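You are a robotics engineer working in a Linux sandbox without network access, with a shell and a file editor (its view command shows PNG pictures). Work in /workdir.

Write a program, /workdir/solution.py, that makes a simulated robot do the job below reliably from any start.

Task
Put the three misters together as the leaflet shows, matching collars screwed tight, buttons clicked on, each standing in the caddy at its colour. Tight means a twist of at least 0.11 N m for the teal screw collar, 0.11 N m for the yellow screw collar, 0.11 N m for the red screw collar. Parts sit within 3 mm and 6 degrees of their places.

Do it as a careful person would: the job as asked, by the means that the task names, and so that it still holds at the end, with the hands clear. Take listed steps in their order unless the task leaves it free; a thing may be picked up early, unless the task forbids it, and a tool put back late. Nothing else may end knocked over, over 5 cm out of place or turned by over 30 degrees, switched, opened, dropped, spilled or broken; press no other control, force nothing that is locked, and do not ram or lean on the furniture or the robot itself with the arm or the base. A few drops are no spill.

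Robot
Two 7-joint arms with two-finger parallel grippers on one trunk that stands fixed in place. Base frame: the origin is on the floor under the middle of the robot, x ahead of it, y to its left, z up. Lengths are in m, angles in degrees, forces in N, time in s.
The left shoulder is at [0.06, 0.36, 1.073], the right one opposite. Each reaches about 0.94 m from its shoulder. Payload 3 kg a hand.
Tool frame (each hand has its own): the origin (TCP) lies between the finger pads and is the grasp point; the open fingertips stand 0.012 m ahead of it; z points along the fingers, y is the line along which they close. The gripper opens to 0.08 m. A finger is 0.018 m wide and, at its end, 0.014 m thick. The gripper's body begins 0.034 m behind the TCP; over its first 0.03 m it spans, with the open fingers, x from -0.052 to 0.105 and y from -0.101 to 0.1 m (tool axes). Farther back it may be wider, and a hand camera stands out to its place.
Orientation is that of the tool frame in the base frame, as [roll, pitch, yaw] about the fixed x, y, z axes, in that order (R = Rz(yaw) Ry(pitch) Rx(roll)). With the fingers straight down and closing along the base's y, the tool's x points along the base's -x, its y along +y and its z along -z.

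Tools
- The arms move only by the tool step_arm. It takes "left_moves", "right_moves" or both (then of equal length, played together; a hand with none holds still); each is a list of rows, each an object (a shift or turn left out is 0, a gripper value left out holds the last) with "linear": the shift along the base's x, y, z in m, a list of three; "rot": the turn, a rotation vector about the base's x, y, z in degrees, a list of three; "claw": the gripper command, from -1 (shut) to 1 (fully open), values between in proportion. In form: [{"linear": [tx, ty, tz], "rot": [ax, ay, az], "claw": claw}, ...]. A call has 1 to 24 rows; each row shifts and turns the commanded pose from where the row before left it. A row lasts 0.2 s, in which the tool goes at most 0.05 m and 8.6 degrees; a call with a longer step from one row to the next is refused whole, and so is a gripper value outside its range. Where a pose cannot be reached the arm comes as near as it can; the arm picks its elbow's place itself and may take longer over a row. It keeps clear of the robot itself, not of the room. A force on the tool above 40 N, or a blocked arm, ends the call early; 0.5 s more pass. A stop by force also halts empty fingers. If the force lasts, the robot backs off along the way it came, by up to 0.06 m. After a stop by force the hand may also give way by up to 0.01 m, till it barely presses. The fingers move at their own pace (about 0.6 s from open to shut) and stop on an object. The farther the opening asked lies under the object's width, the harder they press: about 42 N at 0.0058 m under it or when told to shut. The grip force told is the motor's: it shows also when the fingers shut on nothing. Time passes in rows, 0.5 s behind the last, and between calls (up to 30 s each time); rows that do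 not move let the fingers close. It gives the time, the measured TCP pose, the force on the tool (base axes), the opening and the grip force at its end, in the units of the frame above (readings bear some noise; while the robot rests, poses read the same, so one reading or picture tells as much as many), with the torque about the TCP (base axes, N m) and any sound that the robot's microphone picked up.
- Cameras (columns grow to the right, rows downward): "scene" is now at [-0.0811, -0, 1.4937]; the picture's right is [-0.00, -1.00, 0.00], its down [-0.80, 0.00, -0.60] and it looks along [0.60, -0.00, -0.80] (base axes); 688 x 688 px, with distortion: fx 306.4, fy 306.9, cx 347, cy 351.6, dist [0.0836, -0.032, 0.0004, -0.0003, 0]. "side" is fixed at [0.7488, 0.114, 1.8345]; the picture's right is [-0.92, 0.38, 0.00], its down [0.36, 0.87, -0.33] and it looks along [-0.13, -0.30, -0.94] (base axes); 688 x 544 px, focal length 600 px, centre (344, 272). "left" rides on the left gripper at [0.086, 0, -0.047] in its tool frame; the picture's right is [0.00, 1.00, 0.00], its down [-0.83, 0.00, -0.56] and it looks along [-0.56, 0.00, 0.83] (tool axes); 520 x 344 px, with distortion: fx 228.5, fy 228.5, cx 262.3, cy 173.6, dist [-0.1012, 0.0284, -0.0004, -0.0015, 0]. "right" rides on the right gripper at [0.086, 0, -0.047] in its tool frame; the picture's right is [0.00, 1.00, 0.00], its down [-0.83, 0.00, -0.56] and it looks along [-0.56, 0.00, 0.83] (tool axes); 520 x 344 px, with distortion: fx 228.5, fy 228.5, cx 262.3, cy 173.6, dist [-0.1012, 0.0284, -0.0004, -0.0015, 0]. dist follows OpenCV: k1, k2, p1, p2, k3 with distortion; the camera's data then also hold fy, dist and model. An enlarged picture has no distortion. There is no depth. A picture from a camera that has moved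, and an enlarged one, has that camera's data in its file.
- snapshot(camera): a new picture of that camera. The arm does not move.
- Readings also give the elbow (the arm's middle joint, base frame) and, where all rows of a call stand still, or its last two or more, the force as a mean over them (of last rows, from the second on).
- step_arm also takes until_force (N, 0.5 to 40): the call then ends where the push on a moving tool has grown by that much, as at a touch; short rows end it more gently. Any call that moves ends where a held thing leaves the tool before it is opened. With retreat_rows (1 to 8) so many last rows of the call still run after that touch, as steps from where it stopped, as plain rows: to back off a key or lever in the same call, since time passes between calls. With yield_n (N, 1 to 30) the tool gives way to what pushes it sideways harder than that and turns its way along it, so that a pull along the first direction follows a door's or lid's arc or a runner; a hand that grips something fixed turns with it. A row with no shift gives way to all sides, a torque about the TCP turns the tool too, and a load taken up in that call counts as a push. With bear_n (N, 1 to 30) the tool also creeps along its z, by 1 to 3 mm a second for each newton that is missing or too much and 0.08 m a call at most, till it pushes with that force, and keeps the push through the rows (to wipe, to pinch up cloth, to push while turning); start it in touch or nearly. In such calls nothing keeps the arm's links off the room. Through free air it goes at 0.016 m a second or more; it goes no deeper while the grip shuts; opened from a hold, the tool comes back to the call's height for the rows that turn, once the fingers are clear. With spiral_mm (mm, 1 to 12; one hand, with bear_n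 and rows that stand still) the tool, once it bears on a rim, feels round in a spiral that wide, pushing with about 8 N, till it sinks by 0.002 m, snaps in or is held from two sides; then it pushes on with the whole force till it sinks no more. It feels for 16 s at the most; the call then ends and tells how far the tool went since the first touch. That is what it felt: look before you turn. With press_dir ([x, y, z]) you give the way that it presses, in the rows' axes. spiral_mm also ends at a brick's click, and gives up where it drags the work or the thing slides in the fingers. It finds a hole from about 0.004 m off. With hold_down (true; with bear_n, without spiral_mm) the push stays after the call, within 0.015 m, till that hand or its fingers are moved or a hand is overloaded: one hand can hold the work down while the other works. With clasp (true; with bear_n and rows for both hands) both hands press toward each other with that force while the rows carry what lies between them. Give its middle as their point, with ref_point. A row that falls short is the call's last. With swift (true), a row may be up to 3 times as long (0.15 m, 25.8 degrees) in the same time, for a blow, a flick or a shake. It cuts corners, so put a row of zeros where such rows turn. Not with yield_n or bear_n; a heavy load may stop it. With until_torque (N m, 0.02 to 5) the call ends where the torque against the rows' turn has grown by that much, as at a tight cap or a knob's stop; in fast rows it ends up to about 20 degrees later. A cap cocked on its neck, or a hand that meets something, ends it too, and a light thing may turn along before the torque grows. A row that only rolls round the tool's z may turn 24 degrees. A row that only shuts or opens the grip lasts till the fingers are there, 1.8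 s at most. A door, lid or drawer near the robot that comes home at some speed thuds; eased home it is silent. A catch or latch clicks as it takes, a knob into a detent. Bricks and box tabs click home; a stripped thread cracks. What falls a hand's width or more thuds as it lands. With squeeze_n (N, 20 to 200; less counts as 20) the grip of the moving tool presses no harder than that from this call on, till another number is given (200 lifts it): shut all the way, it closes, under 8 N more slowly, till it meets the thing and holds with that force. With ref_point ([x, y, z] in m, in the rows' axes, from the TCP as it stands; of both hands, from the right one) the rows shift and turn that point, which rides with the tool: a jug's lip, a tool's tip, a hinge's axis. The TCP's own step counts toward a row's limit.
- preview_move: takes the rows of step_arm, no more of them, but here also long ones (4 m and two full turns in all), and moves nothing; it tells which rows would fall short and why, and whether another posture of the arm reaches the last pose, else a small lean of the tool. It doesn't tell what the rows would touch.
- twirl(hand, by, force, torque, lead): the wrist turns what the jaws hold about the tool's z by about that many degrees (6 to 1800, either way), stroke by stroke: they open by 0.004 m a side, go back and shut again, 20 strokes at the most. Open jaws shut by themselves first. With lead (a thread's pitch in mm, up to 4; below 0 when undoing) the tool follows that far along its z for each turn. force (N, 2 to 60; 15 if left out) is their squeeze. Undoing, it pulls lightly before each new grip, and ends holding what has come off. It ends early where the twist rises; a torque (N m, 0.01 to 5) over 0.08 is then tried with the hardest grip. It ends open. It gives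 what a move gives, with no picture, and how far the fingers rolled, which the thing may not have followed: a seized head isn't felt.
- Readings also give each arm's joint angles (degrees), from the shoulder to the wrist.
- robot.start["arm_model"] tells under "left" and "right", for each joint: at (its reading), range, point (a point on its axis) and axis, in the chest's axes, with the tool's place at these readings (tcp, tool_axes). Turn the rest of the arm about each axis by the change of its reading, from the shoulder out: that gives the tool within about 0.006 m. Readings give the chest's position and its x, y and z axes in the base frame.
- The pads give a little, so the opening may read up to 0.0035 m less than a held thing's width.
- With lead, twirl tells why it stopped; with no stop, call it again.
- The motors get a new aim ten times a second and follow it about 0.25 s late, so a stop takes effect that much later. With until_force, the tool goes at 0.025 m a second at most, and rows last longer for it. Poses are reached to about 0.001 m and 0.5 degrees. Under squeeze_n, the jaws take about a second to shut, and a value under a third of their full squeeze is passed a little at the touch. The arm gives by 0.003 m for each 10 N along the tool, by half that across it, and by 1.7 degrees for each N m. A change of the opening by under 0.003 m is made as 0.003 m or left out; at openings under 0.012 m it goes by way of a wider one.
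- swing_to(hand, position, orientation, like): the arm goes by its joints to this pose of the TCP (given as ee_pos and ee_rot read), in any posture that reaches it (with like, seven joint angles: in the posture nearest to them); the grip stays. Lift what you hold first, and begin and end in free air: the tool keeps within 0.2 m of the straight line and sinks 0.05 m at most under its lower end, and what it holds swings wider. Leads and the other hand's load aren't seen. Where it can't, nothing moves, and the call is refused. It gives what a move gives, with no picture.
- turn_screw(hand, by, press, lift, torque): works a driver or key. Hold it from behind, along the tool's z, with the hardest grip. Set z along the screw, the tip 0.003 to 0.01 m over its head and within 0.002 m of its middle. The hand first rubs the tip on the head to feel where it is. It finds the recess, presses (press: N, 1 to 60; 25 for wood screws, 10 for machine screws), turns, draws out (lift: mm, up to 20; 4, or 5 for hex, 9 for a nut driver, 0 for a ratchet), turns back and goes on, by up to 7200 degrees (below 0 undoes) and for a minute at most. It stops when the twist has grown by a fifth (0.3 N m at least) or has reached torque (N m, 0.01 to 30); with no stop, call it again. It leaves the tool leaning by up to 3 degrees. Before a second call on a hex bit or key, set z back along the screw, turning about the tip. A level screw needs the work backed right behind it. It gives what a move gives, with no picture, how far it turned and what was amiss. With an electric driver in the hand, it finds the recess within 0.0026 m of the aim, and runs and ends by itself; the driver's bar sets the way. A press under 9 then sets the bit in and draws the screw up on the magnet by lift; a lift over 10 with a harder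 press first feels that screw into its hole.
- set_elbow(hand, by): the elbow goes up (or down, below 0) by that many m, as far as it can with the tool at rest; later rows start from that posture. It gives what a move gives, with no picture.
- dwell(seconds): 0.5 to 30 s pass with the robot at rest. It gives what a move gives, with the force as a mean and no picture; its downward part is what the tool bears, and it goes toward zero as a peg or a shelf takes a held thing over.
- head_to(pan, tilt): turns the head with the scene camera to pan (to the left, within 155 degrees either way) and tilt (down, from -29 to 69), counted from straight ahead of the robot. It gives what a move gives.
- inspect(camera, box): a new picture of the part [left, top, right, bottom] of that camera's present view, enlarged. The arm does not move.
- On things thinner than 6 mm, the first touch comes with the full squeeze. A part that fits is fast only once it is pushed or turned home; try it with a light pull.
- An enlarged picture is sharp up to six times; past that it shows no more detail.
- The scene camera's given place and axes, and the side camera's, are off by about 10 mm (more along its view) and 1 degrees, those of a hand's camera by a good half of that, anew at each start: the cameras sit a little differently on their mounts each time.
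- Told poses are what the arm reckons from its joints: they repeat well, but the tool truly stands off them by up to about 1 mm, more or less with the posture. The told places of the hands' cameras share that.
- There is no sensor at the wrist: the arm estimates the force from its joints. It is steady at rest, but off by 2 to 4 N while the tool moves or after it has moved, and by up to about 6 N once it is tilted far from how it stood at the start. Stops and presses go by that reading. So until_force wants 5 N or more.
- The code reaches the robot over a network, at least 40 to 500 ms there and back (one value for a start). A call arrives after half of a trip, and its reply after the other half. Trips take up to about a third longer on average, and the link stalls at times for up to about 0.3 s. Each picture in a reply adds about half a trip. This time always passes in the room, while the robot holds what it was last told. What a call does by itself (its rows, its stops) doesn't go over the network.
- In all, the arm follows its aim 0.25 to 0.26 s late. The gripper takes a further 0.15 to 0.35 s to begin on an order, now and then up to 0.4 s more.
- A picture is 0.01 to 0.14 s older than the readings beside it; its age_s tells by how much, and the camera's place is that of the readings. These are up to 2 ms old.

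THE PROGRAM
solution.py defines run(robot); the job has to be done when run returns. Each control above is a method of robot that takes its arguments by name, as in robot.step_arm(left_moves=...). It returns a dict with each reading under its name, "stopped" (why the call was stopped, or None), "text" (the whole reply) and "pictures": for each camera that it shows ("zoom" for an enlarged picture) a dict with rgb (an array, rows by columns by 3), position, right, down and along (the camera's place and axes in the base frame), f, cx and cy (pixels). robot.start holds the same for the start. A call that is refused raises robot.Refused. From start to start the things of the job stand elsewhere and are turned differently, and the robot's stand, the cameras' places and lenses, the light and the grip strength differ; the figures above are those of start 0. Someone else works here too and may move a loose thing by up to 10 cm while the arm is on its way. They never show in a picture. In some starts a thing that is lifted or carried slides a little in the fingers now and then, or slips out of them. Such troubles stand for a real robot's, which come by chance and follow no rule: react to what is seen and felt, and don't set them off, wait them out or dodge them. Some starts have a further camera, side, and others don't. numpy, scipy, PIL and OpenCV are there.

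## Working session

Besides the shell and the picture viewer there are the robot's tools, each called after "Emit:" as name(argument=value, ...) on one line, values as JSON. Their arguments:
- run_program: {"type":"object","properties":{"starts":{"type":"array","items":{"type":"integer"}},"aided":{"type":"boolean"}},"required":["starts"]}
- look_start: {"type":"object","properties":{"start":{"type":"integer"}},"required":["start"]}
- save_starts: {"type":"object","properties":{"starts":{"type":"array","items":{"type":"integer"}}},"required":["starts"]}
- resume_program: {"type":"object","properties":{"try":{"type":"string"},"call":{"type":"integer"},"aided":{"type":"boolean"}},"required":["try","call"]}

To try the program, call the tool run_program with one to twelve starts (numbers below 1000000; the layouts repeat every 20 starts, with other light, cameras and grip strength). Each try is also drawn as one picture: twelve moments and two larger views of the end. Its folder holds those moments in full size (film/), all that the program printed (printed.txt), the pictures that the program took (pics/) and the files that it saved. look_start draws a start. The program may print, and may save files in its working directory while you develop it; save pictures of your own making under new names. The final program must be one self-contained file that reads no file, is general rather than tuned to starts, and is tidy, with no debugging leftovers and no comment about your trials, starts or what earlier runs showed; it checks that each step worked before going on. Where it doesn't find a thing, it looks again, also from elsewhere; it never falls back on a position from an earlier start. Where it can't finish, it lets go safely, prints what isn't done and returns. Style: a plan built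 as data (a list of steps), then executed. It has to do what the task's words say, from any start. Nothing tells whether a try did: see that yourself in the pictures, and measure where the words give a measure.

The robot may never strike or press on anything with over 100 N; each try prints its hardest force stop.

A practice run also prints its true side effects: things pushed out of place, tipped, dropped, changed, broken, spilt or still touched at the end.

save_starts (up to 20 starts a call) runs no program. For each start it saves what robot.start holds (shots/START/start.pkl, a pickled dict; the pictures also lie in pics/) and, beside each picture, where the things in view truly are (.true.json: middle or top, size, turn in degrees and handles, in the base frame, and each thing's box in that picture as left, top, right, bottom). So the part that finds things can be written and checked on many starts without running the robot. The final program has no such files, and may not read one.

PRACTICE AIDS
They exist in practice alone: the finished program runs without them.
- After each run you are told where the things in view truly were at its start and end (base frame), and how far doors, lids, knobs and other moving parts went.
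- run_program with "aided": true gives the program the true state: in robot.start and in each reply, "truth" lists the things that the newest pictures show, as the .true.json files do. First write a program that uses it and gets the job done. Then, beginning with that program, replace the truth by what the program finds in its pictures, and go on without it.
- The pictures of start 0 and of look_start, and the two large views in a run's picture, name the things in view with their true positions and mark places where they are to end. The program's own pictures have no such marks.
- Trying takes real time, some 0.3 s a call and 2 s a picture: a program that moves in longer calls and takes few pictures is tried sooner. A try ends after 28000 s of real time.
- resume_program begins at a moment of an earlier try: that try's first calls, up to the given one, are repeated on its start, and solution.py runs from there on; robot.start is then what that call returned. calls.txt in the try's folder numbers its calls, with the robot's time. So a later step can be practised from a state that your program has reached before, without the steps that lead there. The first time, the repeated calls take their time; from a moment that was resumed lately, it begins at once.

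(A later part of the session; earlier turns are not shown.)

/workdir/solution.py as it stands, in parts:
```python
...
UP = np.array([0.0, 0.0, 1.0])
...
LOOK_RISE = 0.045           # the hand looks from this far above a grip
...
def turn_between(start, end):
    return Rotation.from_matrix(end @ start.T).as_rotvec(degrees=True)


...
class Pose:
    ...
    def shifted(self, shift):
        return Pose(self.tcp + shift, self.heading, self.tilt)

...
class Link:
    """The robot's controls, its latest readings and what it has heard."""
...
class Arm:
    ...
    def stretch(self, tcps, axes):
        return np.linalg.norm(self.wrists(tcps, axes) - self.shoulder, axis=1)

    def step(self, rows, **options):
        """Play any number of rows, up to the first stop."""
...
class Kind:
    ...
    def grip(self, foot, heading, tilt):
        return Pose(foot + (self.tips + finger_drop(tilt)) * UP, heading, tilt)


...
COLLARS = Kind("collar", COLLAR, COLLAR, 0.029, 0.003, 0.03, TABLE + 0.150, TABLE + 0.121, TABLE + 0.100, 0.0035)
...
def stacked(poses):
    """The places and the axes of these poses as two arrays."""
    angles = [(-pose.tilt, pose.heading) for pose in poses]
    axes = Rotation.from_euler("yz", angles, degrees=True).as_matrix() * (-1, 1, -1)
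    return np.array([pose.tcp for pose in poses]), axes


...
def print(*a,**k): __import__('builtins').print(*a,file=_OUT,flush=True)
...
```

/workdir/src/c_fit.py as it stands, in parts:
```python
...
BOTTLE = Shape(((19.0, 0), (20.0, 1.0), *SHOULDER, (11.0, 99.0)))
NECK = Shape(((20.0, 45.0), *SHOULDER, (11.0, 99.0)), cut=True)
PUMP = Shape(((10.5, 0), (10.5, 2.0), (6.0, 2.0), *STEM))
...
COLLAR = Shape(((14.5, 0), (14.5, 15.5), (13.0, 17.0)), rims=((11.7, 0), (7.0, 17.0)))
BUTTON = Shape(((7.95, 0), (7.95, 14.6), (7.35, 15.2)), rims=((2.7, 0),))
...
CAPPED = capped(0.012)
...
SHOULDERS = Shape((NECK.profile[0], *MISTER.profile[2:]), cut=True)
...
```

Emit:
run_program(starts=[50,51,52,53], aided=true)

```text
start 50: the program ran to its end; ended at 1601 s after 1146 calls; force stops 2, the hardest at 40 N; side effects: none; picture: runs/026_start50/film.png
truly, at the start (base frame, m): wooden caddy middle [0.618, 0.019, 0.816], turned 125.0 degrees; teal mister bottle middle [0.53, -0.071, 0.849], turned 139.0 degrees; spray pump middle [0.421, 0.109, 0.867], turned -48.0 degrees; yellow mister bottle middle [0.56, -0.134, 0.849], turned -170.0 degrees; spray pump middle [0.454, 0.139, 0.867], turned -48.0 degrees; red mister bottle middle [0.359, 0.044, 0.849], turned -23.0 degrees; spray pump middle [0.487, 0.17, 0.867], turned -48.0 degrees; teal screw collar middle [0.777, -0.125, 0.808], turned 128.0 degrees; spray button middle [0.457, -0.109, 0.807], turned -19.0 degrees; yellow screw collar middle [0.637, -0.249, 0.808], turned 151.0 degrees; spray button middle [0.656, -0.137, 0.807], turned 124.0 degrees; red screw collar middle [0.617, -0.175, 0.808], turned -31.0 degrees; spray button middle [0.578, -0.2, 0.807], turned 77.0 degrees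; pail's wire loop middle [0.61, 0.316, 0.898], turned to -0.0 degrees (shut 0.0, open 85.0); drying stand middle [0.454, 0.139, 0.85], turned 42.0 degrees; wide wash brush middle [0.637, 0.431, 0.901], turned -55.0 degrees
truly, at the end (base frame, m): wooden caddy middle [0.619, 0.019, 0.816], turned 125.0 degrees; teal mister bottle middle [0.65, -0.039, 0.857], turned 27.0 degrees; spray pump middle [0.65, -0.039, 0.874], turned 164.0 degrees; yellow mister bottle middle [0.612, 0.014, 0.857], turned 95.0 degrees; spray pump middle [0.612, 0.014, 0.874], turned -158.0 degrees; red mister bottle middle [0.576, 0.067, 0.857], turned -37.0 degrees; spray pump middle [0.555, 0.184, 0.807], turned 142.0 degrees; teal screw collar middle [0.65, -0.039, 0.903], turned 156.0 degrees; spray button middle [0.612, 0.014, 0.931], turned -80.0 degrees; yellow screw collar middle [0.612, 0.014, 0.903], turned -25.0 degrees; spray button middle [0.656, -0.137, 0.807], turned 124.0 degrees; red screw collar middle [0.617, -0.175, 0.808], turned -31.0 degrees; spray button middle [0.65, -0.039, 0.931], turned 88.0 degrees; pail's wire loop middle [0.609, 0.329, 0.898], turned to -0.0 degrees (shut 0.0, open 85.0)
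truly, parts that move: pail's wire loop turns from 0 (shut) to 85 (open) degrees: -0 at the start, -0 to -0 on the way, -0 at the end

start 51: the program ran to its end; ended at 1482 s after 984 calls; force stops 0; side effects: none; picture: runs/026_start51/film.png
truly, at the start (base frame, m): wooden caddy middle [0.657, 0.098, 0.816], turned -54.0 degrees; teal mister bottle middle [0.73, -0.065, 0.849], turned 179.0 degrees; spray pump middle [0.481, 0.141, 0.867], turned -47.0 degrees; yellow mister bottle middle [0.533, 0.088, 0.849], turned 125.0 degrees; spray pump middle [0.514, 0.172, 0.867], turned -47.0 degrees; red mister bottle middle [0.648, -0.13, 0.849], turned -133.0 degrees; spray pump middle [0.547, 0.203, 0.867], turned -47.0 degrees; teal screw collar middle [0.774, -0.015, 0.808], turned 79.0 degrees; spray button middle [0.64, -0.061, 0.807], turned 98.0 degrees; yellow screw collar middle [0.748, -0.147, 0.808], turned 34.0 degrees; spray button middle [0.619, 0.021, 0.807], turned -89.0 degrees; red screw collar middle [0.827, -0.12, 0.808], turned -27.0 degrees; spray button middle [0.555, -0.025, 0.807], turned -131.0 degrees; drying stand middle [0.514, 0.172, 0.85], turned 43.0 degrees; pail's wire loop middle [0.68, 0.387, 0.898], turned to -0.0 degrees (shut 0.0, open 85.0); wide wash brush middle [0.708, 0.502, 0.901], turned -55.0 degrees
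truly, at the end (base frame, m): wooden caddy middle [0.657, 0.098, 0.816], turned -54.0 degrees; teal mister bottle middle [0.625, 0.154, 0.857], turned -123.0 degrees; spray pump middle [0.625, 0.154, 0.874], turned -33.0 degrees; yellow mister bottle middle [0.663, 0.102, 0.857], turned 131.0 degrees; spray pump middle [0.663, 0.103, 0.874], turned -58.0 degrees; red mister bottle middle [0.702, 0.05, 0.857], turned -118.0 degrees; spray pump middle [0.544, 0.153, 0.81], turned 23.0 degrees; teal screw collar middle [0.774, -0.015, 0.808], turned 79.0 degrees; spray button middle [0.64, -0.061, 0.807], turned 98.0 degrees; yellow screw collar middle [0.52, 0.026, 0.808], turned -16.0 degrees; spray button middle [0.619, 0.021, 0.807], turned -89.0 degrees; red screw collar middle [0.827, -0.12, 0.808], turned -27.0 degrees; spray button middle [0.555, -0.025, 0.807], turned -131.0 degrees
truly, parts that move: pail's wire loop turns from 0 (shut) to 85 (open) degrees: -0 at the start, -0 to -0 on the way, -0 at the end

start 52: the program ran to its end; ended at 2162 s after 1466 calls; force stops 1, the hardest at 42 N; side effects: none; picture: runs/026_start52/film.png
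truly, at the start (base frame, m): wooden caddy middle [0.527, -0.078, 0.816], turned -59.0 degrees; teal mister bottle middle [0.493, -0.219, 0.849], turned -37.0 degrees; spray pump middle [0.385, -0.004, 0.867], turned -45.0 degrees; yellow mister bottle middle [0.67, -0.177, 0.849], turned 38.0 degrees; spray pump middle [0.417, 0.028, 0.867], turned -45.0 degrees; red mister bottle middle [0.541, -0.284, 0.849], turned -176.0 degrees; spray pump middle [0.449, 0.06, 0.867], turned -45.0 degrees; teal screw collar middle [0.649, -0.245, 0.808], turned -118.0 degrees; spray button middle [0.422, -0.203, 0.807], turned -65.0 degrees; yellow screw collar middle [0.629, -0.343, 0.808], turned 45.0 degrees; spray button middle [0.462, -0.154, 0.807], turned 42.0 degrees; red screw collar middle [0.711, -0.228, 0.808], turned 38.0 degrees; spray button middle [0.465, -0.261, 0.807], turned 106.0 degrees; drying stand middle [0.417, 0.028, 0.85], turned 45.0 degrees; pail's wire loop middle [0.574, 0.21, 0.898], turned to -0.0 degrees (shut 0.0, open 85.0); wide wash brush middle [0.602, 0.325, 0.901], turned -55.0 degrees
truly, at the end (base frame, m): wooden caddy middle [0.527, -0.078, 0.816], turned -59.0 degrees; teal mister bottle middle [0.501, -0.018, 0.857], turned -19.0 degrees; spray pump middle [0.501, -0.018, 0.874], turned -34.0 degrees; yellow mister bottle middle [0.535, -0.073, 0.857], turned -68.0 degrees; spray pump middle [0.535, -0.074, 0.874], turned -114.0 degrees; red mister bottle middle [0.568, -0.13, 0.857], turned -173.0 degrees; spray pump middle [0.591, -0.074, 0.826], turned -62.0 degrees; teal screw collar middle [0.501, -0.018, 0.909], turned -179.0 degrees; spray button middle [0.535, -0.074, 0.931], turned -90.0 degrees; yellow screw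 collar middle [0.535, -0.073, 0.903], turned -178.0 degrees; spray button middle [0.462, -0.154, 0.807], turned 42.0 degrees; red screw collar middle [0.711, -0.228, 0.808], turned 38.0 degrees; spray button middle [0.535, -0.131, 0.839], turned 109.0 degrees
truly, parts that move: pail's wire loop turns from 0 (shut) to 85 (open) degrees: -0 at the start, -0 to -0 on the way, -0 at the end

start 53: the program ran to its end; ended at 2238 s after 1494 calls; force stops 0; side effects: ms button2 on the floor; picture: runs/026_start53/film.png
truly, at the start (base frame, m): wooden caddy middle [0.541, 0.008, 0.816], turned -62.0 degrees; teal mister bottle middle [0.622, -0.126, 0.849], turned -1.0 degrees; spray pump middle [0.421, 0.103, 0.867], turned -45.0 degrees; yellow mister bottle middle [0.708, -0.07, 0.849], turned -41.0 degrees; spray pump middle [0.453, 0.134, 0.867], turned -45.0 degrees; red mister bottle middle [0.687, -0.312, 0.849], turned 78.0 degrees; spray pump middle [0.484, 0.166, 0.867], turned -45.0 degrees; teal screw collar middle [0.74, -0.122, 0.808], turned -21.0 degrees; spray button middle [0.373, 0.011, 0.807], turned -48.0 degrees; yellow screw collar middle [0.602, -0.213, 0.808], turned -21.0 degrees; spray button middle [0.458, -0.049, 0.807], turned -161.0 degrees; red screw collar middle [0.717, -0.186, 0.808], turned -51.0 degrees; spray button middle [0.522, -0.146, 0.807], turned 99.0 degrees; pail's wire loop middle [0.61, 0.316, 0.898], turned to -0.0 degrees (shut 0.0, open 85.0); drying stand middle [0.453, 0.134, 0.85], turned 45.0 degrees; wide wash brush middle [0.637, 0.431, 0.901], turned -55.0 degrees
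truly, at the end (base frame, m): wooden caddy middle [0.541, 0.008, 0.816], turned -62.0 degrees; teal mister bottle middle [0.518, 0.069, 0.857], turned -69.0 degrees; spray pump middle [0.518, 0.068, 0.874], turned -143.0 degrees; yellow mister bottle middle [0.548, 0.011, 0.857], turned -38.0 degrees; spray pump middle [0.454, 0.069, 0.828], turned 118.0 degrees; red mister bottle middle [0.578, -0.046, 0.857], turned 63.0 degrees; spray pump middle [0.578, -0.046, 0.874], turned -141.0 degrees; teal screw collar middle [0.518, 0.069, 0.903], turned -116.0 degrees; spray button middle [0.578, -0.046, 0.931], turned -19.0 degrees; yellow screw collar middle [0.602, -0.213, 0.808], turned -21.0 degrees; spray button middle [0.455, -0.046, 0.807], turned -169.0 degrees; red screw collar middle [0.578, -0.046, 0.903], turned 119.0 degrees; spray button middle [0.514, -0.239, 0.007], turned -120.0 degrees
truly, parts that move: pail's wire loop turns from 0 (shut) to 85 (open) degrees: -0 at the start, -0 to -0 on the way, -0 at the end
```

```bash
cd /workdir; cat > tmp/brief.sh <<'E'
#!/bin/bash
# the unusual lines of a log
grep -vE "^ +[0-9.]+ +(#[0-9]+ (hold|caddy|NECK|PUMP|BOTTLE|COLLAR|BUTTON|CAPPED|SHOULDERS)|paint|grip|lower True|calib|stroke|read|pick|==|HEARD (snap|click))|^         the|^        [a-z]" /workdir/runs/$1/log.txt | cut -c1-${2:-190} | sed 's/  */ /g'
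E
chmod +x tmp/brief.sh; for s in 50 51; do echo == $s; tmp/brief.sh 026_start$s; done
```

```text
== 50
 145.5 TEST DROP the yellow mister's bottle [ 529.9 -105.3 943.4]
stand the yellow bottle in the caddy: test drop
 148.8 LOST the yellow mister's bottle [ 530.2 -105.8 943.5] [80.2, 0.0]
 209.8 LOST the yellow mister's bottle [ 530.2 -105.8 943.5] [80.2, 80.2]
 248.5 #37-44 fallen 0.93 guess [ 531.1 -105.6 853.4] mid [ 529.6 -106.5 849.7] lean 0 bearing -151 ('yellow mister bottle', [0.529, -0.106, 0.849], 0)
 415.9 TEST DROP the red mister's pump [ 508.4 144.8 1022.9]
 417.1 HEARD thud
put a pump into the red bottle: test drop
 419.2 LOST the red mister's pump [ 508.3 145. 1023. ] [0.0, 80.2]
 473.1 LOST the red mister's pump [ 508.3 145. 1023. ] [80.2, 80.2]
 500.9 #75-79 fallen 0.79 guess [556.7 184.1 807.3] mid [555.1 183.9 807.2] lean 84 bearing 52 ('spray pump', [0.555, 0.184, 0.807], 85)
 500.9 righting right 66.8 grip [584. 221.3 816. ] h 232 t 4 lean -84 end [ 576. 67.4 1040. ] h 135 t -55
 500.9 righting left 6.2 grip [586.5 224.6 818.4] h 52 t -39 lean 84 end [ 576. 67.4 1040.6] h -95 t 45
put a pump into the red bottle: the hand met something over the red mister's pump
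 579.0 LOST the red mister's pump [575.2 209.9 810.5] [80.2, 79.4]
 609.2 #93-97 fallen 0.83 guess [555.2 182.5 807.2] mid [555. 184.4 805.3] lean 83 bearing 52 ('spray pump', [0.555, 0.184, 0.807], 85)
 609.2 righting right 66.2 grip [584. 221.6 817.2] h 232 t 3 lean -83 end [ 576. 67.4 1040. ] h 155 t -55
 609.2 righting left 6.2 grip [586.6 225. 817.7] h 52 t -48 lean 83 end [ 576. 67.4 1040.8] h -95 t 35
 620.5 STOP step_arm stopped in row 9 (left hand): the force on the tool passed its limit at 40 N (the readings are from after the stop); the commanded pose is now the measured one
put a pump into the red bottle: the left arm was stopped: stopped in row 9 (left hand): the force on the tool passed its limit at 40 N (the readings are from after the stop); the commanded p
 676.1 LOST the red mister's pump [575.2 210.3 809.4] [80.2, 79.8]
 705.1 #111-115 fallen 0.76 guess [556.8 182.7 808.6] mid [555.2 183.8 807.2] lean 84 bearing 52 ('spray pump', [0.555, 0.184, 0.807], 85)
 705.1 righting right 67.0 grip [584. 221.3 818.3] h 232 t 4 lean -84 end [ 576. 67.4 1040. ] h 145 t -55
 705.1 righting left 6.2 grip [586.7 224.7 818.8] h 52 t -49 lean 84 end [ 576. 67.4 1040.8] h -75 t 35
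 717.3 STOP step_arm stopped in row 9 (left hand): the force on the tool passed its limit at 40 N (the readings are from after the stop); the commanded pose is now the measured one
put a pump into the red bottle: the left arm was stopped: stopped in row 9 (left hand): the force on the tool passed its limit at 40 N (the readings are from after the stop); the commanded p
 916.8 TEST DROP the teal mister's body [ 618.7 -43.8 1022.3]
 917.9 HEARD thud
twist the teal collar tight: test drop
 920.4 LOST the teal mister's body [ 618.8 -43.9 1022.7] [0.0, 80.2]
 975.5 LOST the teal mister's body [ 618.8 -43.9 1022.7] [80.2, 80.2]
 1002.9 #148-152 fallen 0.96 guess [615.9 -40.8 890.3] mid [620. -43.5 893.5] lean 0 bearing 105 ('teal mister bottle', [0.62, -0.044, 0.881], 0)
 1064.8 twist [17 33 17 4 43] rel 135 rel 129 hand -25
 1116.5 TEST DROP the yellow mister's collar [ 563.7 -167.5 920.1]
 1117.5 HEARD thud
start the yellow collar on its thread: test drop
 1119.8 LOST the yellow mister's collar [ 563.4 -167. 920.5] [0.0, 39.5]
 1177.7 LOST the yellow mister's collar [ 563.4 -167. 920.5] [80.2, 79.8]
 1217.6 #172-179 fallen 0.88 guess [ 563.5 -166.9 812.8] mid [ 564.1 -167.5 808.6] lean 0 bearing -55 ('yellow screw collar', [0.564, -0.167, 0.808], 0)
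 1377.8 twist [26 43] rel -115 rel -120 hand -10
 1461.8 TEST DROP the yellow mister's button [542.9 -42.6 926.7]
 1463.0 HEARD thud
click a button onto the yellow mister: test drop
 1465.5 LOST the yellow mister's button [542.4 -42.8 926.5] [0.0, 80.2]
 1519.5 LOST the yellow mister's button [542.4 -42.8 926.5] [79.4, 80.2]
 1547.8 #207-211 fallen 0.83 guess [542.3 -42.3 807.4] mid [542.4 -42.4 806.6] lean 0 bearing -164 ('spray button', [0.542, -0.042, 0.807], 0)
Not done: put a pump into the red bottle
Not done: start the red collar on its thread
Not done: screw the red collar down
Not done: twist the red collar tight
Not done: click a button onto the red mister
 1601.5 end
== 51
 134.3 TEST DROP the teal mister's bottle [679.8 37.7 945.7]
stand the teal bottle in the caddy: test drop
 138.6 LOST the teal mister's bottle [679.8 37.8 945.9] [0.0, 80.1]
 201.5 LOST the teal mister's bottle [679.8 37.8 945.9] [80.1, 80.1]
 231.8 #33-37 fallen 0.95 guess [679.5 38.4 886.2] mid [679.3 38.2 881.5] lean 0 bearing -12 ('teal mister bottle', [0.68, 0.038, 0.881], 0)
 429.3 TEST DROP the red mister's pump [ 533.8 176.3 1020.8]
 432.0 HEARD thud
put a pump into the red bottle: test drop
 433.2 LOST the red mister's pump [ 533.8 176.3 1020.9] [80.1, 0.0]
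 494.1 LOST the red mister's pump [ 533.8 176.3 1020.9] [80.1, 79.8]
 523.0 #72-76 fallen 0.82 guess [543.3 153.8 812.5] mid [543.7 152.9 811. ] lean 90 bearing -66 ('spray pump', [0.544, 0.153, 0.81], 90)
 523.0 righting right inf grip [556.6 123.9 810.8] h 114 t -55 lean -90 end [ 701.7 50.1 1040. ] h 218 t -55
 523.0 righting left inf grip [564.8 105.5 810.7] h -66 t -50 lean 90 end [ 701.7 50.1 1040. ] h -141 t -55
put a pump into the red bottle: no hand has room to take the red mister's pump where it has fallen
 588.2 LOST the red mister's pump [557.2 122.7 810.8] [80.1, 79.8]
 617.2 #90-94 fallen 0.85 guess [543.8 153.6 810.3] mid [543.7 152.6 811.3] lean 90 bearing -66 ('spray pump', [0.544, 0.153, 0.81], 90)
 617.2 righting right inf grip [556.7 123.7 811.1] h 114 t -55 lean -90 end [ 701.7 50.1 1040. ] h 228 t -55
 617.2 righting left inf grip [564.9 105.4 811. ] h -66 t -50 lean 90 end [ 701.7 50.1 1040. ] h -131 t -55
put a pump into the red bottle: no hand has room to take the red mister's pump where it has fallen
 683.1 LOST the red mister's pump [557.2 122.5 811.1] [80.1, 79.8]
 712.5 #108-112 fallen 0.83 guess [544.7 150.8 811.1] mid [543.7 153. 812.6] lean 91 bearing -66 ('spray pump', [0.544, 0.153, 0.81], 90)
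 712.5 righting right inf grip [556.6 124. 811.8] h 114 t -54 lean -91 end [ 701.7 50.1 1040. ] h 228 t -55
 712.5 righting left inf grip [564.9 105.7 811.3] h -66 t -51 lean 91 end [ 701.7 50.1 1040. ] h -111 t -55
put a pump into the red bottle: no hand has room to take the red mister's pump where it has fallen
start the teal collar on its thread: the right arm does not reach [ 0.8 -0. 0.9]
start the teal collar on its thread: the right arm does not reach [ 0.8 -0. 0.9]
start the teal collar on its thread: the right arm does not reach [ 0.8 -0. 0.9]
start the teal collar on its thread: the left arm does not reach [ 0.8 -0. 0.9]
 1046.9 LOST the yellow mister's collar [ 747.5 -147.5 800. ] [40.0, 47.6]
start the yellow collar on its thread: the yellow mister's collar is not where it was seen
 1107.6 LOST the yellow mister's collar [ 747.5 -147.5 800. ] [80.1, 79.8]
 1146.8 #176-183 fallen 0.67 guess [ 747.4 -148.3 810.3] mid [ 748.5 -147.6 811. ] lean 0 bearing 128 ('yellow screw collar', [0.748, -0.147, 0.808], 0)
 1186.1 #184-187 fallen 0.42 guess [663.1 102.3 908.5] mid [670.5 101. 886. ] lean 112 bearing 143 ('teal screw collar', [0.774, -0.015, 0.808], 0)
start the yellow collar on its thread: the right arm does not reach [0.7 0.1 1. ]
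start the yellow collar on its thread: the left arm does not reach [0.7 0.1 1. ]
start the yellow collar on its thread: the left arm does not reach [0.7 0.1 1. ]
Not done: put a pump into the red bottle
Not done: start the teal collar on its thread
Not done: screw the teal collar down
Not done: twist the teal collar tight
Not done: start the yellow collar on its thread
Not done: screw the yellow collar down
Not done: twist the yellow collar tight
Not done: start the red collar on its thread
Not done: screw the red collar down
Not done: twist the red collar tight
Not done: click a button onto the teal mister
Not done: click a button onto the yellow mister
Not done: click a button onto the red mister
 1481.6 end
```

```bash
cd /workdir && for s in 52 53; do echo == $s; tmp/brief.sh 026_start$s; done; grep -n -A40 "== look for the collars" runs/026_start51/log.txt | cut -c1-170
```

```text
== 52
 161.0 STOP step_arm stopped in row 1 (right hand): the held thing left the tool; the commanded pose is now the measured one
stand the yellow bottle in the caddy: the right arm was stopped: stopped in row 1 (right hand): the held thing left the tool; the commanded pose is now the measured one
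 161.0 LOST the yellow mister's bottle [ 670.1 -175.9 938.1] [0.0, 32.8]
 218.4 LOST the yellow mister's bottle [ 670.1 -175.9 938.1] [79.9, 79.9]
 257.7 #37-44 fallen 0.97 guess [ 668.8 -173.7 855.1] mid [ 669.6 -176.4 849.6] lean 0 bearing -167 ('yellow mister bottle', [0.67, -0.178, 0.849], 0)
 316.6 STOP step_arm stopped in row 5 (right hand): the held thing left the tool; the commanded pose is now the measured one
stand the red bottle in the caddy: the right arm was stopped: stopped in row 5 (right hand): the held thing left the tool; the commanded pose is now the measured one
 316.6 LOST the red mister's bottle [ 558.2 -182.5 949.6] [0.0, 79.9]
 373.0 LOST the red mister's bottle [ 558.2 -182.5 949.6] [79.9, 79.9]
 414.4 #63-70 fallen 0.91 guess [ 588.7 -240.1 820.8] mid [ 590.4 -240.8 819.8] lean 90 bearing -57 ('red mister bottle', [0.59, -0.242, 0.82], 90)
 414.4 righting right 38.3 grip [ 617.4 -281.5 831.6] h -57 t -15 lean 90 end [595. 25. 940.5] h 151 t 60
 414.4 righting left 104.8 grip [ 613.9 -276.2 821.6] h -57 t 15 lean 90 end [595. 25. 940.5] h -117 t 60
 451.3 LOST the red mister's bottle [593.7 24.5 939.9] [19.8, 79.9]
 510.3 LOST the red mister's bottle [593.7 24.5 939.9] [79.6, 79.9]
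 539.9 #84-88 fallen 0.91 guess [609.5 16.2 858. ] mid [610.3 15.5 825.8] lean 180 bearing -42 ('red mister bottle', [0.61, 0.015, 0.849], 0)
 539.9 righting right 252.4 grip [610.4 15.5 812.9] h 209 t 0 lean 180 end [ 685. -155. 940.5] h 23 t 60
 539.9 righting left 252.9 grip [610.4 15.5 812.9] h -147 t 0 lean 180 end [ 430. -110. 940.5] h 33 t 60
stand the red bottle in the caddy: the right arm has no clear way to [0.6 0. 0.9]
 617.0 LOST the red mister's bottle [610.2 15.7 875.3] [79.9, 79.9]
 645.3 #102-106 fallen 0.96 guess [610.5 15.3 858.1] mid [610.3 15.6 850.2] lean 0 bearing 157 ('red mister bottle', [0.61, 0.015, 0.849], 0)
 731.6 STOP step_arm stopped in row 4 (left hand): the held thing left the tool; the commanded pose is now the measured one
put a pump into the yellow bottle: the left arm was stopped: stopped in row 4 (left hand): the held thing left the tool; the commanded pose is now the measured one
 731.6 LOST the yellow mister's pump [419.1 29.3 970.9] [79.9, 0.0]
 788.7 LOST the yellow mister's pump [419.1 29.3 970.9] [79.9, 79.9]
 819.6 #129-132 fallen 0.93 guess [417.5 27.5 867. ] mid [417.4 28.2 867.1] lean 1 bearing 68 ('spray pump', [0.418, 0.029, 0.867], 0)
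 873.7 TEST DROP the red mister's pump [ 547.3 -97.6 1050.7]
 874.9 HEARD thud, thud
put a pump into the red bottle: test drop
 877.2 LOST the red mister's pump [ 546.9 -97.5 1050.8] [79.9, 0.0]
 936.5 LOST the red mister's pump [ 546.9 -97.5 1050.8] [79.9, 79.6]
 975.0 #151-158 fallen 0.76 guess [585.9 -75.6 834.4] mid [588.6 -75.1 827.6] lean 117 bearing 22 ('spray pump', [0.589, -0.076, 0.826], 116)
 975.0 righting right 55.7 grip [628.1 -59.3 818.4] h 22 t -37 lean 117 end [ 568.2 -129.6 1039.5] h 29 t 60
 975.0 righting left 47.9 grip [628.8 -59.1 818. ] h 22 t -42 lean 117 end [ 568.2 -129.6 1039.5] h 31 t 60
put a pump into the red bottle: the left hand shut to 19.4 mm, not to 12 mm
 1066.2 LOST the red mister's pump [616. -64.2 812.9] [79.9, 79.6]
 1106.1 #172-179 fallen 0.74 guess [590.3 -75.3 828.8] mid [588.8 -74.6 827.4] lean 116 bearing 23 ('spray pump', [0.589, -0.075, 0.826], 116)
 1106.1 righting right 56.8 grip [628. -58. 818.3] h 23 t -36 lean 116 end [ 568.2 -129.6 1039.5] h 49 t 60
 1106.1 righting left 47.1 grip [628.8 -57.7 817.9] h 23 t -41 lean 116 end [ 568.2 -129.6 1039.5] h -139 t 60
put a pump into the red bottle: the left hand shut to 19.4 mm, not to 12 mm
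 1192.5 LOST the red mister's pump [616.1 -63.1 812.7] [79.9, 79.9]
 1233.4 #193-200 fallen 0.73 guess [590.7 -73.5 830. ] mid [588.5 -74.2 827.3] lean 116 bearing 24 ('spray pump', [0.589, -0.075, 0.826], 116)
 1233.4 righting right 56.7 grip [627.5 -57.1 818.3] h 24 t -36 lean 116 end [ 568.2 -129.6 1039.5] h 19 t 60
 1233.4 righting left 48.3 grip [628.3 -56.7 817.9] h 24 t -41 lean 116 end [ 568.2 -129.6 1039.5] h 41 t 60
put a pump into the red bottle: the left hand shut to 19.4 mm, not to 12 mm
 1352.0 TEST DROP the teal mister's collar [ 490. -127.3 935.8]
 1353.2 HEARD thud
start the teal collar on its thread: test drop
 1355.5 LOST the teal mister's collar [ 490.2 -127.4 935.8] [0.0, 79.6]
 1411.8 LOST the teal mister's collar [ 490.2 -127.4 935.8] [79.9, 79.6]
 1452.6 #228-235 fallen 0.80 guess [ 488.9 -128.3 814.1] mid [ 489.8 -127.2 809. ] lean 1 bearing 174 ('teal screw collar', [0.49, -0.128, 0.808], 0)
 1505.0 STOP step_arm stopped in row 11 (right hand): the force on the tool passed its limit at 42 N (the readings are from after the stop); the commanded pose is now the measured one
screw the teal collar down: the teal mister does not look as it should
screw the teal collar down: the teal mister does not look as it should
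screw the teal collar down: the teal mister does not look as it should
screw the teal collar down: the teal mister does not look as it should
 1883.2 twist [13 44 39] rel -102 rel -110 hand -15
 1936.4 TEST DROP the yellow mister's button [ 515.5 -122.1 942.9]
 1937.5 HEARD thud
click a button onto the yellow mister: test drop
 1939.9 LOST the yellow mister's button [ 515.3 -122.2 942.8] [0.0, 79.9]
 1994.9 LOST the yellow mister's button [ 515.3 -122.2 942.8] [79.6, 79.9]
 2039.1 #306-313 fallen 0.88 guess [ 535.2 -129.7 842.1] mid [ 534.7 -130. 839.7] lean 1 bearing 115 ('spray button', [0.535, -0.131, 0.839], 0)
click a button onto the yellow mister: 'NoneType' object has no attribute 'side'
Traceback (most recent call last):
 File "solution.py", line 1982, in attempt
 step.action(job, *[step.colour] * bool(step.colour))
 ~~~~~~~~~~~^^^^^^^^^^^^^^^^^^^^^^^^^^^^^^^^^^^^^^^^^
 File "solution.py", line 1912, in click_button
 arm = self.fetch(BUTTONS, colour)
 File "solution.py", line 1713, in fetch
 self.pick(arm, part, grip)
 ~~~~~~~~~^^^^^^^^^^^^^^^^^
 File "solution.py", line 2064, in _p
 def _p(s,arm,part,grip): _say('pick',part,arm.side,int(grip.heading),grip.tilt); _pick(s,arm,part,grip)
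 ^^^^^^^^
AttributeError: 'NoneType' object has no attribute 'side'

Not done: put a pump into the red bottle
Not done: screw the teal collar down
Not done: twist the teal collar tight
Not done: start the red collar on its thread
Not done: screw the red collar down
Not done: twist the red collar tight
Not done: click a button onto the teal mister
Not done: click a button onto the red mister
 2161.6 end
== 53
 185.1 TEST DROP the red mister's bottle [ 664.1 -256.4 944.9]
stand the red bottle in the caddy: test drop
 188.7 LOST the red mister's bottle [ 664. -256. 945.2] [0.0, 33.3]
 247.7 LOST the red mister's bottle [ 664. -256. 945.2] [80.1, 80.1]
 288.6 #41-48 fallen 0.93 guess [ 662.7 -253.4 859.4] mid [ 663.4 -255.7 850. ] lean 0 bearing -160 ('red mister bottle', [0.663, -0.256, 0.849], 0)
 386.6 TEST DROP the yellow mister's pump [ 421.3 86.8 1020.1]
put a pump into the yellow bottle: test drop
 389.9 LOST the yellow mister's pump [ 420.2 86.8 1020.4] [3.5, 80.1]
 445.8 LOST the yellow mister's pump [ 420.2 86.8 1020.4] [79.8, 80.1]
 475.6 #71-75 fallen 0.75 guess [412.3 58.2 811.9] mid [411.6 59.1 810.8] lean 90 bearing -118 ('spray pump', [0.412, 0.059, 0.81], 90)
 475.6 righting right 15.6 grip [387.2 13.6 822.8] h 242 t -45 lean 90 end [ 547.9 10.5 1040.6] h 82 t 45
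 475.6 righting left 15.8 grip [387.1 13.5 822.8] h -118 t -50 lean 90 end [ 547.9 10.5 1040.8] h -141 t 40
put a pump into the yellow bottle: the hand met something over the yellow mister's pump
 563.3 LOST the yellow mister's pump [396. 30. 810.8] [80.1, 80.1]
 593.4 #89-93 fallen 0.80 guess [414.7 62. 810.4] mid [411.7 59.1 810.2] lean 89 bearing -118 ('spray pump', [0.412, 0.059, 0.81], 90)
 593.4 righting right 15.9 grip [387.3 13.5 822.7] h 242 t -44 lean 89 end [ 547.9 10.5 1040.6] h 82 t 45
 593.4 righting left 17.0 grip [387.3 13.5 822.7] h -118 t -44 lean 89 end [ 547.9 10.5 1040.6] h -151 t 45
 623.8 STOP step_arm stopped in row 3 (right hand): the held thing left the tool; the commanded pose is now the measured one
 623.8 HEARD thud
put a pump into the yellow bottle: the right arm was stopped: stopped in row 3 (right hand): the held thing left the tool; the commanded pose is now the measured one
 623.8 LOST the yellow mister's pump [387.8 13.8 969.2] [0.0, 80.1]
 684.1 LOST the yellow mister's pump [387.8 13.8 969.2] [80.1, 80.1]
 715.5 #106-109 fallen 0.84 guess [458. 70.9 831.3] mid [454.8 70.4 830.7] lean 119 bearing -147 ('spray pump', [0.454, 0.07, 0.829], 119)
 715.5 righting right inf grip [435.7 58.1 817.9] h 33 t -51 lean -119 end [ 547.9 10.5 1040. ] h 192 t -55
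 715.5 righting left inf grip [418.3 46.8 806.2] h -147 t -54 lean 119 end [ 547.9 10.5 1040. ] h -151 t -55
put a pump into the yellow bottle: no hand has room to take the yellow mister's pump where it has fallen
 845.3 TEST DROP the teal mister's collar [627.9 -10.7 927.7]
 847.4 HEARD thud
start the teal collar on its thread: test drop
 848.6 LOST the teal mister's collar [627.9 -10.6 927.7] [0.0, 79.8]
 905.6 LOST the teal mister's collar [627.9 -10.6 927.7] [80.1, 79.8]
 933.1 #139-142 fallen 0.89 guess [630.2 -6.6 813.4] mid [630. -5.3 809.1] lean 1 bearing -11 ('teal screw collar', [0.63, -0.006, 0.808], 0)
start the teal collar on its thread: the left arm does not reach [0.5 0.1 1. ]
 1191.0 TEST DROP the teal mister's body [ 538.7 57.2 1076.8]
 1192.2 HEARD thud
twist the teal collar tight: test drop
 1194.5 LOST the teal mister's body [ 538.7 57. 1076.7] [80.1, 0.0]
 1252.7 LOST the teal mister's body [ 538.7 57. 1076.7] [80.1, 80.1]
 1281.8 #177-181 fallen 0.96 guess [540.8 54.2 862.5] mid [537.8 57.2 894.2] lean 0 bearing -34 ('teal mister bottle', [0.538, 0.057, 0.881], 0)
 1335.6 twist [18 36 44] rel -42 rel -48 hand -15
 1527.8 twist [12 14 26 58] rel 66 rel 55 hand -20
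 1567.6 TEST DROP the teal mister's button [519.6 -66.2 918.7]
 1568.8 HEARD thud
 1570.0 HEARD thud, thud
click a button onto the teal mister: test drop
 1571.2 LOST the teal mister's button [519.6 -66. 919.1] [0.0, 80.1]
 1625.9 LOST the teal mister's button [519.6 -66. 919.1] [79.8, 80.1]
 1655.5 #211-215 fallen 0.53 guess [517.4 68.2 931.6] mid [516.8 63.2 905.5] lean 96 bearing -100 ('spray button', [0.455, -0.046, 0.807], 0)
 1685.4 #216-220 fallen 0.72 guess [496.9 55.8 834.7] mid [487.2 56.3 829. ] lean 32 bearing -87 ('spray button', [0.455, -0.046, 0.807], 0)
 1685.4 righting right inf grip [487.3 53.5 833.5] h 93 t -53 lean -32 end [ 625. -140. 857.3] h 216 t -55
 1685.4 righting left inf grip [487.4 51. 837.5] h -87 t -52 lean 32 end [610. 130. 857.3] h 82 t -55
click a button onto the teal mister: no hand has room to take the teal mister's button where it has fallen
 1754.7 LOST the teal mister's button [487. 60.3 822.6] [79.8, 80.1]
 1783.5 #234-238 fallen 0.42 guess [517.4 68.2 931.6] mid [521.7 65.5 913.3] lean 157 bearing 14 ('spray button', [0.455, -0.046, 0.807], 0)
 1816.5 #239-243 fallen 0.28 guess [403.4 -16. 951. ] mid [407.9 -8.8 968.8] lean 90 bearing 135 ('spray button', [0.372, 0.005, 0.807], 0)
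 1844.4 #244-248 fallen 0.43 guess [503.5 55.1 834.8] mid [502.9 72.6 839.5] lean 91 bearing -42 ('spray button', [0.455, -0.046, 0.807], 0)
 1869.6 #249-252 fallen 0.00 guess [504.7 76.2 817.6] mid [504.7 76.2 817.6] lean 180 bearing 0 ('spray button', [0.455, -0.046, 0.807], 0)
 1891.9 #253-256 fallen 0.31 guess [397.7 -17.2 929.2] mid [397.2 -22.9 925.9] lean 90 bearing 135 ('spray button', [0.372, 0.005, 0.807], 0)
click a button onto the teal mister: the teal mister's button is not to be seen
 1952.3 LOST the teal mister's button [487. 60.3 822.6] [79.8, 80.1]
 1984.5 #269-272 fallen 0.57 guess [517.4 68.2 931.6] mid [522.4 67.2 906.6] lean 94 bearing -39 ('spray button', [0.455, -0.046, 0.807], 0)
 2012.9 #273-276 fallen 0.42 guess [512.2 54.9 832.4] mid [503.4 54.7 840. ] lean 161 bearing -92 ('spray button', [0.455, -0.046, 0.807], 0)
 2038.1 #277-280 fallen 0.42 guess [399.5 -11.5 945.7] mid [399.7 -17.8 935.6] lean 90 bearing 135 ('spray button', [0.372, 0.005, 0.807], 0)
 2063.2 #281-284 fallen 0.00 guess [500.4 77.5 818.2] mid [500.4 77.5 818.2] lean 180 bearing 0 ('spray button', [0.455, -0.046, 0.807], 0)
 2085.7 #285-288 fallen 0.54 guess [459.3 61.7 826. ] mid [450.7 74.7 806.6] lean 79 bearing 133 ('spray button', [0.372, 0.005, 0.807], 0)
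 2085.7 righting right 9.1 grip [530.5 60.6 913.9] h 141 t 54 lean -94 end [ 625. -140. 858.1] h -64 t -40
 2085.7 righting left 6.9 grip [530.3 60.7 909.9] h -219 t 49 lean -94 end [610. 130. 857.9] h 2 t -45
click a button onto the teal mister: the left arm does not reach [0.5 0.1 1. ]
click a button onto the red mister: the left arm does not reach [ 0.5 -0. 0.9]
Not done: put a pump into the yellow bottle
Not done: start the yellow collar on its thread
Not done: screw the yellow collar down
Not done: twist the yellow collar tight
Not done: click a button onto the teal mister
Not done: click a button onto the yellow mister
 2238.2 end
152:  712.5 == look for the collars and buttons again
153-  776.2 read caddy [663.4 102.3 306.3] stand (array([0.5, 0.2, 0.8]), 42.0) leaflet (array([ 940.9, -399.6,  800. ]), np.float64(-40.0)) bare 1020
154-         the red mister's pump [557.2 122.8 811.7] true spray pump d [-13.2  30.2]
155-         the teal mister's collar [772.5 -17.5 800. ] true teal screw collar d [1.5 2.5]
156-         the yellow mister's collar [ 747.5 -147.5  800. ] true yellow screw collar d [0.5 0.5]
157-         the red mister's collar [ 827.5 -120.   800. ] true red screw collar d [-0.5 -0. ]
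158-         the teal mister's button [555.  -27.5 800. ] true spray button d [-0.   2.5]
159-         the yellow mister's button [620.  20. 800.] true spray button d [-1.  1.]
160-         the red mister's button [640.  -62.5 800. ] true spray button d [-0.   1.5]
161-  776.2 == start the teal collar on its thread
162-  776.2 pick the teal mister's collar right 170 -7
163-start the teal collar on its thread: the right arm does not reach [ 0.8 -0.   0.9]
164-  858.0 read caddy [663.4 102.3 306.3] stand (array([0.5, 0.2, 0.8]), 42.0) leaflet (array([ 940.9, -399.6,  800. ]), np.float64(-40.0)) bare 994
165-         the red mister's pump [557.2 122.8 811.7] true spray pump d [-13.2  30.2]
166-         the teal mister's collar [772.5 -15.  800. ] true teal screw collar d [ 1.5 -0. ]
167-         the yellow mister's collar [ 747.5 -147.5  800. ] true yellow screw collar d [0.5 0.5]
168-         the red mister's collar [ 825. -120.  800.] true red screw collar d [ 2. -0.]
169-         the teal mister's button [555. -25. 800.] true spray button d [-0. -0.]
170-         the yellow mister's button [620.  20. 800.] true spray button d [-1.  1.]
171-         the red mister's button [640.  -62.5 800. ] true spray button d [-0.   1.5]
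172-  858.0 pick the teal mister's collar right 170 -7
173-start the teal collar on its thread: the right arm does not reach [ 0.8 -0.   0.9]
174-  939.3 read caddy [663.4 102.3 306.3] stand (array([0.5, 0.2, 0.8]), 42.0) leaflet (array([ 940.9, -399.6,  800. ]), np.float64(-40.0)) bare 1014
175-         the red mister's pump [557.2 122.8 811.7] true spray pump d [-13.2  30.2]
176-         the teal mister's collar [772.5 -17.5 800. ] true teal screw collar d [1.5 2.5]
177-         the yellow mister's collar [ 747.5 -147.5  800. ] true yellow screw collar d [0.5 0.5]
178-         the red mister's collar [ 827.5 -120.   800. ] true red screw collar d [-0.5 -0. ]
179-         the teal mister's button [555.  -27.5 800. ] true spray button d [-0.   2.5]
180-         the yellow mister's button [620.  20. 800.] true spray button d [-1.  1.]
181-         the red mister's button [640.  -62.5 800. ] true spray button d [-0.   1.5]
182-  939.3 pick the teal mister's collar right 180 -7
183-start the teal collar on its thread: the right arm does not reach [ 0.8 -0.   0.9]
184- 1021.5 read caddy [663.4 102.3 306.3] stand (array([0.5, 0.2, 0.8]), 42.0) leaflet (array([ 940.9, -399.6,  800. ]), np.float64(-40.0)) bare 988
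185-         the red mister's pump [557.2 122.8 811.7] true spray pump d [-13.2  30.2]
186-         the teal mister's collar [772.5 -17.5 800. ] true teal screw collar d [1.5 2.5]
187-         the yellow mister's collar [ 747.5 -147.5  800. ] true yellow screw collar d [0.5 0.5]
188-         the red mister's collar [ 827.5 -120.   800. ] true red screw collar d [-0.5 -0. ]
189-         the teal mister's button [555.  -27.5 800. ] true spray button d [-0.   2.5]
190-         the yellow mister's button [620.  20. 800.] true spray button d [-1.  1.]
191-         the red mister's button [640.  -62.5 800. ] true spray button d [-0.   1.5]
192- 1021.5 pick the teal mister's collar left -182 -7
```

```bash
cd /workdir && ls runs/026_start51; awk '$0 ~ / (78[0-9]|79[0-9]|80[0-3])\.[0-9]/' runs/026_start51/calls.txt | cut -c1-260 | head -30; sed -n 1,3p runs/026_start51/calls.txt | cut -c1-300
```

```text
calls.txt
film
film.png
log.pkl
log.txt
pics
printed.txt
solution.py
522 785.8 s step_arm
523 787.0 s step_arm
524 791.7 s step_arm
525 793.5 s step_arm
526 795.0 s step_arm
527 795.9 s step_arm
528 796.7 s step_arm
529 797.9 s step_arm
530 799.0 s step_arm
531 799.8 s step_arm
532 800.8 s step_arm
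533 801.7 s step_arm
534 803.1 s step_arm
1 2.0 s step_arm
2 3.9 s step_arm
3 5.0 s dwell
```

```bash
cd /workdir && awk '$1>1450 && $1<1600' runs/026_start52/log.txt | grep -v "^    " | cut -c1-200 | head -40
```

```text
 1452.6   #228-235 fallen 0.80 guess [ 488.9 -128.3  814.1] mid [ 489.8 -127.2  809. ] lean 1 bearing 174 ('teal screw collar', [0.49, -0.128, 0.808], 0)
 1452.6 pick the teal mister's collar right 33 20
 1476.4   #236 COLLAR 0.84 [ 489.5 -127.5  800.5] shift [-0.4 -0.3  0. ] true teal screw collar d [ 0.5 -0.5] z [0.8, 0.817] tilt 0
 1476.4      paint 0.93
 1481.9   grip right 28.4 [ -0.4   0.  -17.5] F 30
 1488.5   #237 hold collar 0.98 [ -0.4   0.  -17.5] d [ 0.2  0.3 -0. ] dtilt 0.0 z 950.3 true teal screw collar d [ 0.9 -0.5] z [0.95, 0.967] tilt 0
 1489.7   #238 NECK 0.84 [499.9 -17.1 808. ] shift [-0.5  0.2  0. ] true teal mister bottle d [1.1 0.1] z [0.808, 0.907] tilt 0
 1489.7   #238 PUMP 0.91 [500.8 -16.9 907. ] shift [0.3 0.4 0. ] true spray pump d [ 0.2 -1.1] z [0.817, 0.931] tilt 0
 1501.0   lower True h 42 [0.3 0.1 1.2] [ 1.3 -2.4  0. ]
 1505.0 STOP step_arm stopped in row 11 (right hand): the force on the tool passed its limit at 42 N (the readings are from after the stop); the commanded pose is now the measured one
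 1508.7   stroke 70 z 897.7 116.5
 1508.7 == screw the teal collar down
 1518.1   #239 CAPPED 0.44 [498.3 -19.3 897.7] shift [-2.1 -2.   0.1] true spray pump d [2.7 1.3] z [0.817, 0.931] tilt 0
 1575.8 read caddy [534.8 -73.4 301.2] stand (array([0.4, 0. , 0.8]), 45.0) leaflet (array([ 795.3, -553.6,  800. ]), np.float64(-45.0)) bare 952
 1587.0   #253 CAPPED 0.44 [503.7 -14.6 897.6] shift [ 3.3  2.6 -0.1] true spray pump d [-2.7 -3.4] z [0.817, 0.931] tilt 0
```

```bash
cd /workdir && sed -n 519,530p runs/026_start51/calls.txt; cp solution.py tmp/sol_026.py; (cat src/*.py; cat <<'E'


def run(robot):
    np.set_printoptions(precision=4,suppress=True,linewidth=200)
    print(robot.start['text'])
    for s in ('left','right'): print([(j['at'],j['range']) for j in robot.start['arm_model'][s]['joints']] if 'arm_model' in robot.start and 'joints' in robot.start['arm_model'][s] else robot.start.get('arm_model'))
    link=Link(robot); arm=Arm(link,'right'); arm.heading=170
    goal=COLLARS.grip(np.array([.7725,-.0175,.8]),170.7,-7).shifted(LOOK_RISE*UP)
    print(goal, arm.pose, arm.stretch(*stacked([goal])))
    for i in range(2):
        rows=[{'linear':(goal.tcp-arm.tcp).tolist(),'rot':turn_between(arm.axes,goal.axes).tolist()}]; print(rows)
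        print(robot.preview_move(right_moves=rows)['text'])
        try: print(arm.step(rows)['text'][:900])
        except Trouble as t: print(t)
E
) > solution.py
```

```text
519 775.1 s step_arm
520 776.2 s dwell
521 776.4 s snapshot
522 785.8 s step_arm
523 787.0 s step_arm
524 791.7 s step_arm
525 793.5 s step_arm
526 795.0 s step_arm
527 795.9 s step_arm
528 796.7 s step_arm
529 797.9 s step_arm
530 799.0 s step_arm
```

Emit:
resume_program(try="026_start51", call=527)

```text
start 51: the program ran to its end; ended at 798 s after 4 calls; force stops 0; side effects: none; picture: runs/027_start51/film.png
truly, at the start (base frame, m): wooden caddy middle [0.657, 0.098, 0.816], turned -54.0 degrees; teal mister bottle middle [0.73, -0.065, 0.849], turned 179.0 degrees; spray pump middle [0.481, 0.141, 0.867], turned -47.0 degrees; yellow mister bottle middle [0.533, 0.088, 0.849], turned 125.0 degrees; spray pump middle [0.514, 0.172, 0.867], turned -47.0 degrees; red mister bottle middle [0.648, -0.13, 0.849], turned -133.0 degrees; spray pump middle [0.547, 0.203, 0.867], turned -47.0 degrees; teal screw collar middle [0.774, -0.015, 0.808], turned 79.0 degrees; spray button middle [0.64, -0.061, 0.807], turned 98.0 degrees; yellow screw collar middle [0.748, -0.147, 0.808], turned 34.0 degrees; spray button middle [0.619, 0.021, 0.807], turned -89.0 degrees; red screw collar middle [0.827, -0.12, 0.808], turned -27.0 degrees; spray button middle [0.555, -0.025, 0.807], turned -131.0 degrees; drying stand middle [0.514, 0.172, 0.85], turned 43.0 degrees; pail's wire loop middle [0.68, 0.387, 0.898], turned to -0.0 degrees (shut 0.0, open 85.0); wide wash brush middle [0.708, 0.502, 0.901], turned -55.0 degrees
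truly, at the end (base frame, m): wooden caddy middle [0.657, 0.098, 0.816], turned -54.0 degrees; teal mister bottle middle [0.625, 0.154, 0.857], turned -123.0 degrees; spray pump middle [0.625, 0.154, 0.874], turned -33.0 degrees; yellow mister bottle middle [0.663, 0.102, 0.857], turned 131.0 degrees; spray pump middle [0.663, 0.103, 0.874], turned -58.0 degrees; red mister bottle middle [0.702, 0.05, 0.857], turned -118.0 degrees; spray pump middle [0.544, 0.153, 0.81], turned 23.0 degrees; teal screw collar middle [0.774, -0.015, 0.808], turned 79.0 degrees; spray button middle [0.64, -0.061, 0.807], turned 98.0 degrees; yellow screw collar middle [0.748, -0.147, 0.808], turned 34.0 degrees; spray button middle [0.619, 0.021, 0.807], turned -89.0 degrees; red screw collar middle [0.827, -0.12, 0.808], turned -27.0 degrees; spray button middle [0.555, -0.025, 0.807], turned -131.0 degrees; drying stand middle [0.514, 0.172, 0.85], turned 43.0 degrees; mister leaflet middle [1.003, -0.323, 0.933], turned -40.0 degrees; pail's wire loop middle [0.68, 0.387, 0.898], turned to -0.0 degrees (shut 0.0, open 85.0)
truly, parts that move: pail's wire loop turns from 0 (shut) to 85 (open) degrees: -0 at the start, -0 to -0 on the way, -0 at the end
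205), tilt=np.float64(-6.500078020213548)) [0.6826]
[{'linear': [0.020000000000000018, 0.024399999999999998, -0.016719232112846316], 'rot': [-0.3105159486965795, -0.43994941323321446, 8.476429946147702]}]
right hand would fall short: row 1 (row 1: joint 1 at its end (1 is at the shoulder); short by 0.036 m and 8.0 degrees; another posture of the arm reaches the last pose)
time_s: 796.9
left_ee_pos: [0.3504, 0.4997, 1.2202]
left_ee_rot: [179.7, 0.1, -180.0]
left_wrist_force: [1.1, -1.1, 0.4]
left_ft_torque: [0.09, 0.19, 0.16]
left_opening: 0.0798
left_grip_force: 0.0
left_joint angles: [38.9, -61.1, -36.4, 132.4, -32.3, 101.3, 12.3]
left_elbow: [-0.1, 0.552, 1.2839]
right_ee_pos: [0.7525, -0.0418, 0.878]
right_ee_rot: [-179.8, -6.5, -17.8]
right_wrist_force: [-0.3, 0.3, -0.1]
right_ft_torque: [0.12, -0.09, -0.04]
right_opening: 0.04
right_grip_force: 0.1
right_joint angles: [163.7, -89.6, -89.5, 70.3, -95.9, 88.4, -108.1]
right_elbow: [0.386, -0.3691, 1.0759]
right hand out of reach, approached as far as the arm can: row 1 (row 1: joint 1 at its end (1 is at the shoulder); short by 0.036 m and 8.0 degrees)
right joints allow a turn about the tool's z of: [220.0, -100.0]
chest position: [0.0, -0.0002, 1.0731]
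chest axes: [[1.0, 0.0, 0.0], [0.0, 1.0, 0.0], [
[{'linear': [0.020000000000000018, 0.024299999999999995, -0.016719232112846316], 'rot': [-0.3105159486965795, -0.43994941323321446, 8.476429946147702]}]
right hand would fall short: row 1 (row 1: joint 1 at its end (1 is at the shoulder); short by 0.036 m and 8.0 degrees; another posture of the arm reaches the last pose)
time_s: 797.8
left_ee_pos: [0.3504, 0.4997, 1.2202]
left_ee_rot: [179.7, 0.1, -180.0]
left_wrist_force: [1.3, -1.0, 0.4]
left_ft_torque: [0.09, 0.2, 0.15]
left_opening: 0.0798
left_grip_force: 0.0
left_joint angles: [38.9, -61.1, -36.4, 132.4, -32.3, 101.3, 12.3]
left_elbow: [-0.1, 0.552, 1.2839]
right_ee_pos: [0.7525, -0.0418, 0.878]
right_ee_rot: [-179.8, -6.5, -17.8]
right_wrist_force: [-0.4, 0.6, 0.1]
right_ft_torque: [0.11, -0.12, -0.07]
right_opening: 0.04
right_grip_force: 0.2
right_joint angles: [163.7, -89.6, -89.5, 70.3, -95.9, 88.4, -108.0]
right_elbow: [0.386, -0.3691, 1.0759]
right hand out of reach, approached as far as the arm can: row 1 (row 1: joint 1 at its end (1 is at the shoulder); short by 0.036 m and 8.0 degrees)
right joints allow a turn about the tool's z of: [220.0, -100.0]
chest position: [0.0, -0.0002, 1.0731]
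chest axes: [[1.0, 0.0, 0.0], [0.0, 1.0, 0.0], [0.
```

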